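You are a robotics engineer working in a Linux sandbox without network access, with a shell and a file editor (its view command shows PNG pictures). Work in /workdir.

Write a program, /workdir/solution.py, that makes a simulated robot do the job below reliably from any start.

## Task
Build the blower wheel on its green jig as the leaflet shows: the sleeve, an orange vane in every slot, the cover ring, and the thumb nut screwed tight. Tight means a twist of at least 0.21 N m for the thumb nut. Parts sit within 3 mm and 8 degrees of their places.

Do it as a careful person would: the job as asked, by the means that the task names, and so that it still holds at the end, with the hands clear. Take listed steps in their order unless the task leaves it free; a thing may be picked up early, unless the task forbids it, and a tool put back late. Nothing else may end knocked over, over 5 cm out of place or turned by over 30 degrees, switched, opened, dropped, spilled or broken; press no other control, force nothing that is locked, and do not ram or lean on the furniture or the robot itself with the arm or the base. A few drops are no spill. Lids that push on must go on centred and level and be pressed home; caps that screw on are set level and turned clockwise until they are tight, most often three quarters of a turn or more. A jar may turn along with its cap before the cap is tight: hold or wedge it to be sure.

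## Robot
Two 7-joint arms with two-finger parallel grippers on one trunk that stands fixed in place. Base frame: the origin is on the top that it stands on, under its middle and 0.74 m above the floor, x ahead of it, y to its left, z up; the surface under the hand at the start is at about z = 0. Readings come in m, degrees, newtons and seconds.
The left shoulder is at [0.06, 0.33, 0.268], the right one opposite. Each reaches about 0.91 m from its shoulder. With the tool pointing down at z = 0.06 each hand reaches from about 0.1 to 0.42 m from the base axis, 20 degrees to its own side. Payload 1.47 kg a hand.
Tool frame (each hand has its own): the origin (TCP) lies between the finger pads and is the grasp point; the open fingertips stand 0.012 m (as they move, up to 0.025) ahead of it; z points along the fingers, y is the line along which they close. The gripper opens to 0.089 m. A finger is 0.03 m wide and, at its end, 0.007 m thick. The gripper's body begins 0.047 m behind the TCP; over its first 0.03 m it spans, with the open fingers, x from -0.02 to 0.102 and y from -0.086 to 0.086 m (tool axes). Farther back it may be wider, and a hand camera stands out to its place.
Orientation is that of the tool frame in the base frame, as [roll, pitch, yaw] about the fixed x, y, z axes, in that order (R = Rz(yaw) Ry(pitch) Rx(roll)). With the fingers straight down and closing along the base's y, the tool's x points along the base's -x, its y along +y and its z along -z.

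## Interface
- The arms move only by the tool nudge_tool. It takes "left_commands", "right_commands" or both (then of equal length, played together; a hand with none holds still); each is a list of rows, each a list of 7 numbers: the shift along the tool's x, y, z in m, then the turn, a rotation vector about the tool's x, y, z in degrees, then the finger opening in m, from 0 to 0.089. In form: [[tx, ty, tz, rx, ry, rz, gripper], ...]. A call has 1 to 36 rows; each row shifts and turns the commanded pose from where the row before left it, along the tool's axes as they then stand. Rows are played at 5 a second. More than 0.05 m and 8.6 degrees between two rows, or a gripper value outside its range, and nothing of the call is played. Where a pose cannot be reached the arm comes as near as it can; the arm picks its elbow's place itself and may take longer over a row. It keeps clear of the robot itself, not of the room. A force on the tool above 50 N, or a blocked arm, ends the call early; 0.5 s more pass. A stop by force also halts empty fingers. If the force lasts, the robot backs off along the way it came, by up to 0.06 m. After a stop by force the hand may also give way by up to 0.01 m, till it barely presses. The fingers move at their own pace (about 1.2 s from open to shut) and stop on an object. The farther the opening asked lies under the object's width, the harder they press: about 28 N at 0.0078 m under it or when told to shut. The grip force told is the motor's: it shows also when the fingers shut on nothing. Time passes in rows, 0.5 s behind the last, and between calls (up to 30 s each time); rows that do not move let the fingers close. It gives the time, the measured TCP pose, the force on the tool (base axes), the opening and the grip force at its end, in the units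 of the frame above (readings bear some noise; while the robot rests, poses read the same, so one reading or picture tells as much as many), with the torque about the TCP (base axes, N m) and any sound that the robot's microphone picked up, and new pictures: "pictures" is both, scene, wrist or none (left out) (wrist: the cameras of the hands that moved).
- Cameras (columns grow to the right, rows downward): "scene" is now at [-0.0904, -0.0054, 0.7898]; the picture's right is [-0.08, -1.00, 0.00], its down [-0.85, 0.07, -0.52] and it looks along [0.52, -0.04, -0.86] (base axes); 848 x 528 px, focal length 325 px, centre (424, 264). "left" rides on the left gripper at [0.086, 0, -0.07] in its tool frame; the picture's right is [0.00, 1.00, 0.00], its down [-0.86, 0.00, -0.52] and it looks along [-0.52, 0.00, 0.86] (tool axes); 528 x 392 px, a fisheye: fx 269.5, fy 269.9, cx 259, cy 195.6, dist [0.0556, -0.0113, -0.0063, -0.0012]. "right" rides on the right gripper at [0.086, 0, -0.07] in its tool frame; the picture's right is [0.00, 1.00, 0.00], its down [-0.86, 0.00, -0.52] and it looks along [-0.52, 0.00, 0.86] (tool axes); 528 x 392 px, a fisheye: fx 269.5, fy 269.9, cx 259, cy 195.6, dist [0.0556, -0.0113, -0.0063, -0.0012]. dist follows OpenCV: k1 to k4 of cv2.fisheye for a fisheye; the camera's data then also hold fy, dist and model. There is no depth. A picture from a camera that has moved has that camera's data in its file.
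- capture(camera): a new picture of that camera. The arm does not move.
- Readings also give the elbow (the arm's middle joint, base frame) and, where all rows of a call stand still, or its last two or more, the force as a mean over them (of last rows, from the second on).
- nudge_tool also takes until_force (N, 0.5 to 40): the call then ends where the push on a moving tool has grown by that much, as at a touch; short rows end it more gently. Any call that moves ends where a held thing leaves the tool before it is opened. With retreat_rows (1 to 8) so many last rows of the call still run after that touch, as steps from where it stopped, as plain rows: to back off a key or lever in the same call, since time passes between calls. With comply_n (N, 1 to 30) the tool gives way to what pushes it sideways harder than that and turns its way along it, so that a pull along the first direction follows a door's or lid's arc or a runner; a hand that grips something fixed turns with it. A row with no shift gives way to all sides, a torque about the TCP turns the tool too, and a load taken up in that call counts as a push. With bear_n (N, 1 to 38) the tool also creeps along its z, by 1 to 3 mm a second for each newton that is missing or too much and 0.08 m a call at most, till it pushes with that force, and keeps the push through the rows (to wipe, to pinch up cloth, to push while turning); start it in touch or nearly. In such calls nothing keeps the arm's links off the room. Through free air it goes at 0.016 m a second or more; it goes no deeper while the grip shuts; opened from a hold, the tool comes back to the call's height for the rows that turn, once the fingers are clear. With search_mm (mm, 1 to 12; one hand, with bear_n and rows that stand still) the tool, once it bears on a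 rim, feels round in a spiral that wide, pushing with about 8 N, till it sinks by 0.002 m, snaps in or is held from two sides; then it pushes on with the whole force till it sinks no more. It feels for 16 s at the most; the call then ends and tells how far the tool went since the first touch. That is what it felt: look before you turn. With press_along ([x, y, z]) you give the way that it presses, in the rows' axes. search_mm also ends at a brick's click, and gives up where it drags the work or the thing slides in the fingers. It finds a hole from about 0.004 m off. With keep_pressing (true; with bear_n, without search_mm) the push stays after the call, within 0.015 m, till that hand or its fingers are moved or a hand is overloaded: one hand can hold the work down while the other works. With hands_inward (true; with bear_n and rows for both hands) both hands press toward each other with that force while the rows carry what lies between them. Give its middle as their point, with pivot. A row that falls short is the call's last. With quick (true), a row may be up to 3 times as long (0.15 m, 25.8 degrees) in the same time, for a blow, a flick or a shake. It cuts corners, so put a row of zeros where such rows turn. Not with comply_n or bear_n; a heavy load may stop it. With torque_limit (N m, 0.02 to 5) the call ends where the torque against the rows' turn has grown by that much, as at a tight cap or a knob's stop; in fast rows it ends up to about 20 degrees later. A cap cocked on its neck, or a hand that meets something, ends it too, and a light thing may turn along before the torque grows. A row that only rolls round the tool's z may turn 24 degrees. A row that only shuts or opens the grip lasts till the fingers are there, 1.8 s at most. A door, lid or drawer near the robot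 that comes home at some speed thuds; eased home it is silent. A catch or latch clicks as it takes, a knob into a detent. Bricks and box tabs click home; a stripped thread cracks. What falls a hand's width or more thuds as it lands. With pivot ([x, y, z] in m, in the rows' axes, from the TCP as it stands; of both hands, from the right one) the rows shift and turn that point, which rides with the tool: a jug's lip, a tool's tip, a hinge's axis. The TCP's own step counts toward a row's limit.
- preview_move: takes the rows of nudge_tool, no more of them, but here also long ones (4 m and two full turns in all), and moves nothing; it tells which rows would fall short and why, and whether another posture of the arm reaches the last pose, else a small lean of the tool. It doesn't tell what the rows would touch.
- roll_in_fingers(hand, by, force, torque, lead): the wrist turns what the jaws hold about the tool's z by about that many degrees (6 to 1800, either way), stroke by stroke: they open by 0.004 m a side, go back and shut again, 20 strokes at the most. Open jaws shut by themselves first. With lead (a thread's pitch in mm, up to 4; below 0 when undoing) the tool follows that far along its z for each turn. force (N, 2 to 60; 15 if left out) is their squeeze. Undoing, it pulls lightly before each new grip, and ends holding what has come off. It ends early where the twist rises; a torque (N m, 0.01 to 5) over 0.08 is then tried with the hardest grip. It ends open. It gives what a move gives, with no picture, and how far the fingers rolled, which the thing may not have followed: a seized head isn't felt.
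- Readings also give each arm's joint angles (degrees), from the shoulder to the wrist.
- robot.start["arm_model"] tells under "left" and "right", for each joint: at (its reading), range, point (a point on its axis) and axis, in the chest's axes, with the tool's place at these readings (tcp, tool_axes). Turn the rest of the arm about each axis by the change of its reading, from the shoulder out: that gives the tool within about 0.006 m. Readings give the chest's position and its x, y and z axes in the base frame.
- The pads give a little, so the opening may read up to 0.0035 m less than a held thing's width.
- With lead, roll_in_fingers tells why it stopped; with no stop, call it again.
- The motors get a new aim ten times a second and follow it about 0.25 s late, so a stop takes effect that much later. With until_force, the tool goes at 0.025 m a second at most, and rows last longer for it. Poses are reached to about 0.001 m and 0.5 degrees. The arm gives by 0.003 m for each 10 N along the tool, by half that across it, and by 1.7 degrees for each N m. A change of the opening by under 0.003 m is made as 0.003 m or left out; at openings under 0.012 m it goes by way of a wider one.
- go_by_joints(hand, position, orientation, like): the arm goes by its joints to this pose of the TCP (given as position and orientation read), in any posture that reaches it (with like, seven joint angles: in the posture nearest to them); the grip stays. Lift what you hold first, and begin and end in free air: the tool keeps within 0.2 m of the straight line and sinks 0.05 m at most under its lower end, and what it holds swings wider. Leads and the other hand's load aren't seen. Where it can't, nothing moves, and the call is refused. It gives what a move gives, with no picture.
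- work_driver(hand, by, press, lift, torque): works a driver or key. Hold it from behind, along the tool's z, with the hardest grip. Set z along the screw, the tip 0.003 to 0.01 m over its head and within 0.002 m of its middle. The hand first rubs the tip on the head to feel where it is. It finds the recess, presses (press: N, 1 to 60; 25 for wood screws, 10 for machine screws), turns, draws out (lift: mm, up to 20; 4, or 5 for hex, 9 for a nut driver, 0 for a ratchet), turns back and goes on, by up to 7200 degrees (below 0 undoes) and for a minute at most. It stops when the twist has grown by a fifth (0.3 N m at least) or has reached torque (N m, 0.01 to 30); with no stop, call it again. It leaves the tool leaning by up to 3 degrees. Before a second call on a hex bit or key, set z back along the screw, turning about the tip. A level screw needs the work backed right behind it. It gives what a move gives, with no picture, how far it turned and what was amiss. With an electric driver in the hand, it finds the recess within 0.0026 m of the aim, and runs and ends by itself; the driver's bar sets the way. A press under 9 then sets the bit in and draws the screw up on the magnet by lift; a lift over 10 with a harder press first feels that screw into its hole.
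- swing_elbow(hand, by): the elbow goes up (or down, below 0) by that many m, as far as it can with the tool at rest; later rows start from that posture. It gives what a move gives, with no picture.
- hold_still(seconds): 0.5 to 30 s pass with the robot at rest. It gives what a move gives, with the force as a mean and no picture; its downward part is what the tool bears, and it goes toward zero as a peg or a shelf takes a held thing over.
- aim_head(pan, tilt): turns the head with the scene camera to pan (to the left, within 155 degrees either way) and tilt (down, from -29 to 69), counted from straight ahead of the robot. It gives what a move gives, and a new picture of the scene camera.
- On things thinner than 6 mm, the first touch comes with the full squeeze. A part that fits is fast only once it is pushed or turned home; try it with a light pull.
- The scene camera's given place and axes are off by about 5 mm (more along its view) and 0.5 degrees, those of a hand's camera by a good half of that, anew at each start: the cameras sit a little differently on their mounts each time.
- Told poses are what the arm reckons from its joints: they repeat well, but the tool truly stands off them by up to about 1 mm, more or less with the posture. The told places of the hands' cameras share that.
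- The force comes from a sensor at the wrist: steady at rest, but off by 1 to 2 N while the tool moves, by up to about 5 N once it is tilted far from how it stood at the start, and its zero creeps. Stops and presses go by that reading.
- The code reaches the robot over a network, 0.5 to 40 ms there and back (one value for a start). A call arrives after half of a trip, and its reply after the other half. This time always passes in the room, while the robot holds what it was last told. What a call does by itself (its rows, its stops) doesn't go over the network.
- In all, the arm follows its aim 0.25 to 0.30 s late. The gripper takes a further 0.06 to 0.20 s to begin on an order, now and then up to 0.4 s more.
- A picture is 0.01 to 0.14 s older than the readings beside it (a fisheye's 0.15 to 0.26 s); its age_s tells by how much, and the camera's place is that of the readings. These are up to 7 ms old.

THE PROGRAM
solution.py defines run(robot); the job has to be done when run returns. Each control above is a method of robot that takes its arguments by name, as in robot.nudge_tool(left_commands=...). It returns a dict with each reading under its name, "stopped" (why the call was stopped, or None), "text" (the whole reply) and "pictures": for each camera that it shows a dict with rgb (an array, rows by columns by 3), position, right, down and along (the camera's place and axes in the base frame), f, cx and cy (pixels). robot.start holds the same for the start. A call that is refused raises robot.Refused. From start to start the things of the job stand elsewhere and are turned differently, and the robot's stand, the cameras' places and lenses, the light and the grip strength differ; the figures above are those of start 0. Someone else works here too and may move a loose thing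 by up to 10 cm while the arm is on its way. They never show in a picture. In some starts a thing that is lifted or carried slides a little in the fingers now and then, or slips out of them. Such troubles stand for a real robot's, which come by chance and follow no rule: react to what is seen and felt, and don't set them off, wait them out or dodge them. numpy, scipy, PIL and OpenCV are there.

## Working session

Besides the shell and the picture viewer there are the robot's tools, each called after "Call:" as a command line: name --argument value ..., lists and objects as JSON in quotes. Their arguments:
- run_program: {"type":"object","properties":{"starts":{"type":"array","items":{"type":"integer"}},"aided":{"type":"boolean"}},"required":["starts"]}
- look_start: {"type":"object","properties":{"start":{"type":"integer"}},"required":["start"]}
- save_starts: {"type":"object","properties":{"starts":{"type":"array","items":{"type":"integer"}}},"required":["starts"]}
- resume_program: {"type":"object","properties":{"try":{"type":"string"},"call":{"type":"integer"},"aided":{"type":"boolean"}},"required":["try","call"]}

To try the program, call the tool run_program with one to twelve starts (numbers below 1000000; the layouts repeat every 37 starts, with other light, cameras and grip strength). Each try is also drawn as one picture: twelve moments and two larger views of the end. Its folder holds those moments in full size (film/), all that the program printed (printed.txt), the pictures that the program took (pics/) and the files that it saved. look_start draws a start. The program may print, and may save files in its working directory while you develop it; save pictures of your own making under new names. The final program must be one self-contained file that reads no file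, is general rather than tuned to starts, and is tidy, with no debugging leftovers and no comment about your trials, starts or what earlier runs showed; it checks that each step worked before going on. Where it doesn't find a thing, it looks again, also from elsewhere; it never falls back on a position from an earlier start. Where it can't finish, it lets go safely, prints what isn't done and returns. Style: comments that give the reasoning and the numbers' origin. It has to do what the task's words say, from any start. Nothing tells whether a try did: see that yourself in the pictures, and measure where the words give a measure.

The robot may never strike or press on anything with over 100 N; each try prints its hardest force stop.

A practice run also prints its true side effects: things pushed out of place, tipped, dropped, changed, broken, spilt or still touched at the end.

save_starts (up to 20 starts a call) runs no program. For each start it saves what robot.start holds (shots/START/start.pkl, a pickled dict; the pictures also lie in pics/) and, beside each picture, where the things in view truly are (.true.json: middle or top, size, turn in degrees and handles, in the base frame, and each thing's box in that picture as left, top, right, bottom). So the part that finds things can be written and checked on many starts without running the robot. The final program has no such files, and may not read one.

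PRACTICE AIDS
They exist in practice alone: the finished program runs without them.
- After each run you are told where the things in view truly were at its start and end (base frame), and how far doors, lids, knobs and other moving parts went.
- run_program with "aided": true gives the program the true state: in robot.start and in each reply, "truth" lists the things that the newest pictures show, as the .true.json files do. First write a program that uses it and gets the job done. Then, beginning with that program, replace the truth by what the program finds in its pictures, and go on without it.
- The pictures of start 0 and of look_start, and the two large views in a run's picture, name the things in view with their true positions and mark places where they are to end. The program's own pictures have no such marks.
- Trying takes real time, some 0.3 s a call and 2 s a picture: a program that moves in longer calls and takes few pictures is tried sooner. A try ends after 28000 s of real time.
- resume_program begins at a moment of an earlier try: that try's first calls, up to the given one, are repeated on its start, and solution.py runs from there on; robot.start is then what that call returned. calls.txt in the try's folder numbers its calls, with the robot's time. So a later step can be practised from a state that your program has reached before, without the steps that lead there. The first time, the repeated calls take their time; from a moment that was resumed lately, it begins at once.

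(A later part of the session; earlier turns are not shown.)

```bash
cd /workdir; ls; ls dev runs; cat dev/p1_vision.py
```

```text
dev
pics
runs
shots
solution.py
start0
tab.py
dev:
e1.py
g1.py
g2.py
g3.py
geo.py
lib0.py
mont.py
p1_vision.py
t1.py

runs:
002_start1
004_start0
005_start0
006_start0
007_start0
008_start0
009_start1
009_start3
009_start4
009_start5
009_start8
009_start9
"""Build the blower wheel on its jig: sleeve, twelve vanes, cover ring, thumb nut.

The right arm does the work and its hand camera does the measuring. The camera's mount is
first calibrated on the wheel's disc. Every part is looked at just before it is gripped,
looked at again in the fingers, and lowered by feel; its seat is checked by depth and by eye.
Lengths are in m, angles in degrees, places in the base frame (the table is z = 0).
"""
from dataclasses import dataclass

import cv2
import numpy as np
from scipy.optimize import least_squares, minimize
from scipy.spatial.transform import Rotation
import pickle, time  # dev
np.set_printoptions(suppress=True, linewidth=200, precision=4)  # dev
LOG = open('log.txt', 'w', buffering=1)  # dev
def log(*a): print(*a, file=LOG)  # dev
def mm(v): return np.round(np.asarray(v, float) * 1000, 2)  # dev

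# The kit's sizes, measured in hand camera pictures and by touch.
DISC_RADIUS, DISC_TOP = 0.075, 0.025
SPINDLE_TOP = 0.097
SLOTS, SLOT_RADIUS, SLOT_SLANT = 12, 0.058, 35.0  # slant: against the disc's radius
POCKET_TOP = 0.032  # each slot is a raised pocket with a 1.2 mm chamfer all round
VANE_WIDTH, VANE_THICK, VANE_HEIGHT = 0.026, 0.002, 0.042
RACK_FLOOR, RACK_TOP = 0.006, 0.014
LEAFLET_WIDTH, LEAFLET_HEIGHT, LEAFLET_RUN, LEAFLET_DEPTH = 0.42, 0.265, 0.134, 0.193


@dataclass(frozen=True)
class Part:
    """A part with a bore that goes onto the spindle."""
    name: str
    radius: float  # of the round top that the fingers take
    height: float
    seat: float  # height of its foot in the finished wheel
    hold: float  # how far the fingertips reach down past its top


SLEEVE = Part("sleeve", 0.009, 0.042, DISC_TOP, 0.020)
RING = Part("cover ring", 0.011, 0.017, DISC_TOP + 0.042, 0.012)
NUT = Part("thumb nut", 0.0145, 0.014, DISC_TOP + 0.042 + 0.017, 0.011)
BORE = 0.0043  # radius; the spindle's is 0.004
RING_INNER, RING_OUTER, RING_PLATE = 0.050, 0.075, 0.003

# The part of the table where the kit can lie: x from, x to, y from, y to.
BENCH = (-0.02, 0.58, -0.62, 0.28)
UP = np.array([0.0, 0.0, 1.0])


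def heading(angle):
    """Level unit vectors at these angles from the base's x."""
    a = np.radians(angle)
    return np.stack([np.cos(a), np.sin(a), np.zeros_like(a)], -1)


def bearing(v):
    return float(np.degrees(np.arctan2(v[1], v[0])))


def wrap(angle, period=360.0):
    return (angle + period / 2) % period - period / 2


def at_height(p, z):
    return np.array([p[0], p[1], z], float)


def apart(a, b):
    return float(np.hypot(a[0] - b[0], a[1] - b[1]))


# ------------------------------------------------------------------ seeing

class View:
    """One picture with its camera's geometry and the colour maps made from it."""

    def __init__(self, picture, mount=None):
        self.told_origin = np.array(picture["position"], float)
        axes = np.column_stack([picture["right"], picture["down"], picture["along"]])
        self.told_axes = Rotation.from_matrix(axes).as_matrix()
        self.focal = np.array([picture["f"], picture.get("fy", picture["f"])])
        self.centre = np.array([picture["cx"], picture["cy"]])
        self.dist = picture["dist"] if picture.get("model") == "fisheye" else None
        self.set_mount(np.zeros(6) if mount is None else mount)

        # Most of any picture is grey (table, walls, robot), which tells the colour cast.
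        rgb = np.asarray(picture["rgb"], np.float32)
        flat = rgb[::4, ::4].reshape(-1, 3)
        grey = flat[(np.ptp(flat, axis=1) < 0.25 * flat[:, 1]) & (flat[:, 1] > 50)]
        if len(grey):
            rgb = rgb / np.median(grey / grey[:, 1:2], axis=0)
        r, g, b = np.moveaxis(rgb, -1, 0)
        self.light = (r + g) / 2  # the parts are warm, the table is bluish
        self.warmth = r - b
        # Typical colours: vane (140, 65, 25), nut (160, 120, 30), jig (45, 100, 60).
        self.orange = np.float32((r - g > 0.34 * r) & (r - b > 0.58 * r) & (g - b > 0.1 * r) & (r > 35))
        self.yellow = np.float32((r - g < 0.36 * r) & (g - b > 0.32 * r) & (r > g) & (r > 40))
        self.green = np.float32((g - r > 0.25 * g) & (g - b > 0.2 * g) & (g > 25))

    def set_mount(self, mount):
        """Correct the told pose by a shift and a rotation vector in the camera's own axes."""
        self.origin = self.told_origin + self.told_axes @ mount[:3]
        self.axes = self.told_axes @ Rotation.from_rotvec(mount[3:]).as_matrix()

    def _stretch(self, angle):
        return np.polyval([*self.dist[::-1], 1.0], angle ** 2)

    def pixels(self, points):
        q = (np.asarray(points, float) - self.origin) @ self.axes
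        if self.dist is None:
            return q[..., :2] / np.maximum(q[..., 2:], 1e-6) * self.focal + self.centre
        off = np.hypot(q[..., 0], q[..., 1]) + 1e-12
        angle = np.minimum(np.arctan2(off, q[..., 2]), 1.35)  # the lens model ends there
        return q[..., :2] * (angle * self._stretch(angle) / off)[..., None] * self.focal + self.centre

    def rays(self, pixels):
        m = (np.asarray(pixels, float) - self.centre) / self.focal
        if self.dist is None:
            return np.concatenate([m, np.ones_like(m[..., :1])], -1) @ self.axes.T
        off = np.hypot(m[..., 0], m[..., 1]) + 1e-12
        angle = off
        for _ in range(10):
            angle = off / self._stretch(angle)
        q = np.concatenate([m * (np.sin(angle) / off)[..., None], np.cos(angle)[..., None]], -1)
        return q @ self.axes.T

    def on_plane(self, pixels, point, normal=UP):
        rays = self.rays(pixels)
        return self.origin + rays * (((point - self.origin) @ normal) / (rays @ normal))[..., None]

    def sample(self, image, points, outside=0.0):
        """Values of one of the colour maps where these points show."""
        uv = self.pixels(points).astype(np.float32)
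        grid = uv.reshape(-1, uv.shape[-2], 2)
        values = cv2.remap(image, grid[..., 0], grid[..., 1], cv2.INTER_LINEAR, borderValue=outside)
        return values.reshape(uv.shape[:-1])


def level_grid(area, z, step):
    x, y = np.meshgrid(np.arange(area[0], area[1], step), np.arange(area[2], area[3], step), indexing="ij")
    return np.stack([x, y, np.full_like(x, z)], -1)


def square(p, half):
    return p[0] - half, p[0] + half, p[1] - half, p[1] + half


def shifted(image, step, radius, count=12):
    """Copies of a top view, each read this far off in one of several directions."""
    size = image.shape[::-1]
    return np.array([cv2.warpAffine(image, np.float32([[1, 0, -dy], [0, 1, -dx]]), size)
                     for dx, dy, _ in heading(np.arange(count) * 360 / count) * radius / step])


def peaks(score, grid, least, spacing, most=6):
    score, found = score.copy(), []
    while len(found) < most and score.max() > least:
        i = np.unravel_index(score.argmax(), score.shape)
        found.append((float(score[i]), grid[i]))
        score[np.linalg.norm(grid - grid[i], axis=-1) < spacing] = -np.inf
    return found


def spot_jig(view):
    """The jig's middle to about a centimetre: a green collar round something that is not."""
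    step = 0.003
    grid = level_grid(BENCH, 0.012, step)
    green = view.sample(view.green, grid)
    collar = shifted(cv2.dilate(green, np.ones((3, 3))), step, 0.079, 36).mean(0)
    score = collar - shifted(green, step, 0.05).mean(0)
    found = peaks(cv2.GaussianBlur(score, (0, 0), 1), grid, 0.3, 0.1, 1)
    return found[0][1] if found else None


def spot_part(view, part, area=BENCH):
    """Places where the part may stand, best first: rings brighter than their inside and outside."""
    if part is RING:
        z, step, radii, least = RING_PLATE, 0.003, (0.040, 0.062, 0.084), 0.25
    elif part is NUT:
        z, step, radii, least = part.height, 0.0015, (0.0, 0.0095, 0.024), 0.4
    else:
        z, step, radii, least = part.height, 0.001, (0.001, 0.0066, 0.0125), 0.06
    grid = level_grid(area, z, step)
    light = np.log(view.sample(view.light, grid, 255.0) + 15)
    image = view.sample(view.yellow, grid) if part is NUT else light
    inner, band, outer = (shifted(image, step, r) for r in radii)
    if part is NUT:
        # A nut printed on the leaflet has paper round it, which is brighter than the nut.
        paper = np.median(shifted(light, step, radii[2]) - shifted(light, step, radii[1]), axis=0) > 0.35
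        score = cv2.GaussianBlur(band.mean(0) - outer.mean(0), (0, 0), 1) - paper
    else:
        # Spokes, glints and neighbours may spoil a few directions, the ring's more than the sleeve's.
        score = np.sort(np.minimum(band - inner, band - outer), axis=0)[4 if part is RING else 1]
    return [(s, at_height(p, part.height)) for s, p in peaks(score, grid, least, 2 * radii[1])]


def edge_offsets(profiles, offsets, blur=2.5):
    """Where each row of values falls most steeply, and by how much it falls there."""
    smooth = cv2.GaussianBlur(np.float32(profiles), (0, 1), blur)
    fall = -np.gradient(smooth, axis=1)
    best = np.clip(np.nan_to_num(fall[:, 2:-2]).argmax(1) + 2, 2, len(offsets) - 3)
    rows = np.arange(len(fall))
    a, b, c = (fall[rows, best + k] for k in (-1, 0, 1))
    fine = np.clip(0.5 * (a - c) / np.minimum(a - 2 * b + c, -1e-6), -1, 1)
    return offsets[best] + fine * (offsets[1] - offsets[0]), b * blur * 2.5


def circle_edge(view, image, centre, radius, reach, sign=1, axes=np.eye(3), count=60):
    """Points on a circle's edge where the image falls (sign 1) or rises (-1) outward."""
    spokes = heading(np.arange(count) * 360 / count) @ axes.T
    offsets = np.linspace(-reach, reach, 41)
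    profiles = view.sample(image, centre + spokes[:, None] * (radius + offsets)[:, None], np.nan)
    found, fall = edge_offsets(sign * profiles, offsets)
    good = np.isfinite(profiles).all(1) & (fall > 0.3 * np.percentile(np.nan_to_num(fall), 75)) & (fall > 2)
    return (centre + spokes * (radius + found)[:, None])[good]


def fit_circles(view, centre, circles, axes=np.eye(3)):
    """Fit circles (image, height over centre, radius, sign) that share one axis.

    Returns the middle and, for each circle, the share of it that lies where it should.
    """
    centre, shares = np.array(centre, float), []
    for reach, slack in ((0.0035, 0.0008), (0.002, 0.0003), (0.0015, 0.0002)):
        edges = [(circle_edge(view, image, centre + axes[:, 2] * dz, radius, reach, sign, axes) - centre) @ axes
                 for image, dz, radius, sign in circles]
        if sum(map(len, edges)) < 20:
            return centre, [0.0] * len(circles)

        def misses(shift):
            return [np.linalg.norm(e[:, :2] - shift, axis=1) - c[2] for e, c in zip(edges, circles)]

        shift = least_squares(lambda s: np.concatenate(misses(s)) / slack, [0.0, 0.0],
                              loss="cauchy", x_scale=0.001).x
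        shares = [float((abs(m) < 0.0006).sum() / 60) for m in misses(shift)]
        centre = centre + axes[:, :2] @ shift
    return centre, shares


def measure_top(view, part, guess, axes=np.eye(3)):
    """The middle of the part's top face near the guess, and how well it fits (0 to 1)."""
    outline = view.warmth if part is NUT else view.light
    centre, shares = fit_circles(view, guess, [(view.light, 0, BORE, -1), (outline, 0, part.radius, 1)], axes)
    return centre, min(shares)


def spoke_angle(view, centre):
    """Direction of one of the ring's three spokes; centre is the middle of its plate."""
    angles = np.arange(0.0, 360.0)
    points = centre + heading(angles)[:, None] * np.linspace(0.028, 0.045, 8)[:, None]
    light = view.sample(view.light, points).mean(1)
    folded = np.median(light.reshape(3, 120), axis=0)
    return bearing((np.maximum(folded - np.percentile(folded, 80), 0) @ heading(3 * angles[:120]))) / 3


def slot_pose(centre, turn, k):
    """Middle of slot k's floor and the direction of its length."""
    angle = turn + 360 / SLOTS * k
    return at_height(centre, DISC_TOP) + SLOT_RADIUS * heading(angle), angle + SLOT_SLANT


def slot_profiles(view, centre, turn, k, along, across):
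    middle, direction = slot_pose(centre, turn, k)
    # The dark mouth of a slot lies under its chamfer.
    points = (at_height(middle, POCKET_TOP - 0.001) + heading(direction) * along[:, None, None]
              + heading(direction + 90) * across[:, None])
    return points, view.sample(view.light, points, np.nan)


def disc_turn(view, centre):
    """How the ring of slots is turned, to about half a degree: where it lies darkest."""
    turns = np.arange(-15, 15, 0.5)
    along, across = np.linspace(-0.011, 0.011, 8), np.array([-0.0023, 0.0, 0.0023])
    darkness = [np.nanmean([slot_profiles(view, centre, t, k, along, across)[1] @ [1, -2, 1] for k in range(SLOTS)])
                for t in turns]
    return float(turns[np.argmax(darkness)])


def slot_marks(view, centre, turn, slots):
    """(slot, pixel) pairs on the dark middle lines of those slots that show well."""
    marks = []
    across = np.linspace(-0.004, 0.004, 81)
    kernel = np.where(abs(across) < 0.0012, -1.0, 0.0) + np.where(abs(abs(across) - 0.0018) < 0.0006, 1.0, 0.0)
    for k in slots:
        middle, direction = slot_pose(centre, turn, k)
        sight = view.origin - middle
        if abs(sight @ heading(direction + 90)) > 0.5 * sight[2]:
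            continue  # seen too much from the side, where a lit wall shifts the dark line
        for half in (-0.0065, 0.0065):
            points, light = slot_profiles(view, centre, turn, k, half + np.linspace(-0.004, 0.004, 9), across)
            profile = light.mean(0)
            if not np.isfinite(profile).all():
                continue
            response = np.convolve(profile - profile.mean(), kernel, "same")[25:56]
            i = int(response.argmax())
            if 0 < i < 30 and profile[25 + i] < 0.75 * np.percentile(profile, 80):
                marks.append((k, view.pixels(points[4, 25 + i])))
    return marks


def fit_disc(views, centre, turn, mount, slots=range(SLOTS), calibrate=False):
    """Fit the disc's rim and slots in these views; with calibrate, the camera's mount too.

    Returns the middle, the turn, the mount and the share of rim points that fit.
    """
    x = np.r_[centre[:2], np.radians(turn), mount]
    free = np.arange(9 if calibrate else 3)
    prior = np.r_[x[:3], np.zeros(6)]
    # The mount is said to be off by some 3 mm and 0.3 degrees; a known disc stays within 1 mm.
    spread = np.r_[(0.02, 0.02, 0.1) if calibrate else (0.001, 0.001, 0.01), [0.004] * 3, [0.006] * 3]
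    share = 0.0
    for reach in (0.012, 0.005, 0.002, 0.002) if calibrate else (0.003, 0.002):
        seen = []
        for view in views:
            view.set_mount(x[3:])
            rim = circle_edge(view, view.light, at_height(x, DISC_TOP), DISC_RADIUS, reach, count=120)
            marks = slot_marks(view, x[:2], np.degrees(x[2]), slots) if reach < 0.003 else []
            seen.append((view, view.pixels(rim), marks))

        def misses(values):
            x[free] = values
            rims, lines = [], [np.zeros(0)]
            for view, rim, marks in seen:
                view.set_mount(x[3:])
                rims.append(np.linalg.norm(view.on_plane(rim, DISC_TOP * UP)[:, :2] - x[:2], axis=1) - DISC_RADIUS)
                if marks:
                    angles = np.degrees(x[2]) + 360 / SLOTS * np.array([k for k, _ in marks])
                    points = view.on_plane(np.array([uv for _, uv in marks]), (POCKET_TOP - 0.001) * UP)
                    off = points - at_height(x, 0) - SLOT_RADIUS * heading(angles)
                    lines.append((off * heading(angles + SLOT_SLANT + 90)).sum(1))
            return np.concatenate(rims), np.concatenate(lines)

        slack = reach / 10
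        fit = least_squares(lambda v: np.r_[np.concatenate(misses(v)) / slack, ((x - prior) / spread)[free]],
                            x[free].copy(), loss="cauchy", x_scale=0.001)
        share = float((abs(misses(fit.x)[0]) < 0.0005).sum() / (120 * len(views)))
        if calibrate and reach == 0.005:
            x[2] = prior[2] = np.radians(disc_turn(views[0], x[:2]))
    return at_height(x, DISC_TOP), float(np.degrees(x[2])), x[3:], share


def spot_vanes(view, area=BENCH):
    """Vanes upright in the rack, as (middle of the foot, direction): orange at every height."""
    step = 0.001
    heights = np.linspace(RACK_TOP + 0.003, RACK_FLOOR + VANE_HEIGHT - 0.002, 6)
    grid = level_grid(area, 0.0, step)
    solid = np.min([view.sample(view.orange, grid + z * UP) for z in heights], axis=0) > 0.5
    count, labels = cv2.connectedComponents(cv2.dilate(np.uint8(solid), np.ones((3, 3))))
    vanes = []
    for label in range(1, count):
        points = grid[(labels == label) & solid][:, :2]
        if not 25 < len(points) < 330:
            continue
        spreads, directions = np.linalg.eigh(np.cov(points.T))
        length, thickness = np.sqrt(12 * np.maximum(spreads[::-1], 0))
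        if 0.019 < length < 0.034 and thickness < 0.012:
            vanes.append((at_height(points.mean(0), RACK_FLOOR), wrap(bearing(directions[:, 1]), 180)))
    return vanes


def measure_vane(view, foot, direction):
    """Refine an upright vane that is seen at a slant; None if no vane stands there."""
    offsets = np.linspace(-0.004, 0.004, 41)
    along = np.linspace(-0.010, 0.010, 11)
    heights = np.linspace(0.018, VANE_HEIGHT - 0.003, 10)
    for _ in range(4):
        # Its top edge stands out on the side away from the camera...
        side = -np.sign((view.origin - foot) @ heading(direction + 90))
        u, n = heading(direction), heading(direction + 90) * side
        top = foot + VANE_HEIGHT * UP + n * VANE_THICK / 2
        found, fall = edge_offsets(view.sample(view.warmth, top + along[:, None, None] * u + offsets[:, None] * n), offsets)
        slope, shift = np.polyfit(along, found, 1)
        foot, direction = foot + n * shift, direction + side * np.degrees(np.arctan(slope))
        # ...and its two upright edges give its place along its width.
        ends = []
        for end in (u, -u):
            points = foot + heights[:, None, None] * UP + (VANE_WIDTH / 2 + 2 * offsets)[:, None] * end
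            ends.append(np.median(edge_offsets(view.sample(view.warmth, points), 2 * offsets)[0]))
        foot = foot + u * (ends[0] - ends[1]) / 2
    face = foot + heights[:, None, None] * UP + along[:, None] * heading(direction)
    if view.sample(view.orange, face).mean() < 0.6 or not -0.002 < sum(ends) < 0.008:
        return None
    return foot, direction


def fit_leaflet(views, jig):
    """Middle of the leaflet's front foot and the direction it leans to, or None.

    It is a bright sheet behind the jig, so its outline is laid where inside outshines outside.
    """
    half = LEAFLET_WIDTH / 2
    t = np.linspace(0.02, 0.98, 30)
    # Points along the foot and the lower part of both sides: across, share of the way up.
    border = np.r_[np.c_[(2 * t - 1) * half, 0 * t], np.c_[0 * t + half, t / 2], np.c_[0 * t - half, t / 2]]
    inward = np.repeat([[0, 1 / 0.3], [-1, 0], [1, 0]], len(t), axis=0)
    logs = [np.log(view.light + 15) for view in views]

    def contrast(poses, margin):
        poses = np.atleast_2d(poses)
        rise = heading(poses[:, 2]) * LEAFLET_RUN + LEAFLET_HEIGHT * UP
        total = 0.0
        for view, image in zip(views, logs):
            inside, outside = (view.sample(image, (poses * [1, 1, 0])[:, None] + b[:, 1:] * rise[:, None]
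                                           + b[:, :1] * heading(poses[:, 2] + 90)[:, None], np.nan)
                               for b in (border + inward * margin, border - inward * margin))
            total = total + np.clip(np.nan_to_num(inside - outside), -0.6, 0.6).mean(1)
        return total

    poses = np.array([(x, y, a) for x in np.arange(jig[0] + 0.10, jig[0] + 0.33, 0.01)
                      for y in np.arange(jig[1] - 0.2, jig[1] + 0.2, 0.0125) for a in range(-20, 21, 4)])
    best = poses[contrast(poses, 0.012).argmax()]
    fit = minimize(lambda p: -(contrast(p, 0.003) + contrast(p, 0.008))[0] / 2, best, method="Nelder-Mead",
                   options={"initial_simplex": best + np.r_[[[0, 0, 0]], np.diag([0.006, 0.008, 2])], "maxfev": 120})
    log('leaflet', fit.x, -fit.fun)  # dev
    return (at_height(fit.x, 0.0), float(fit.x[2])) if -fit.fun > 0.25 else None
```

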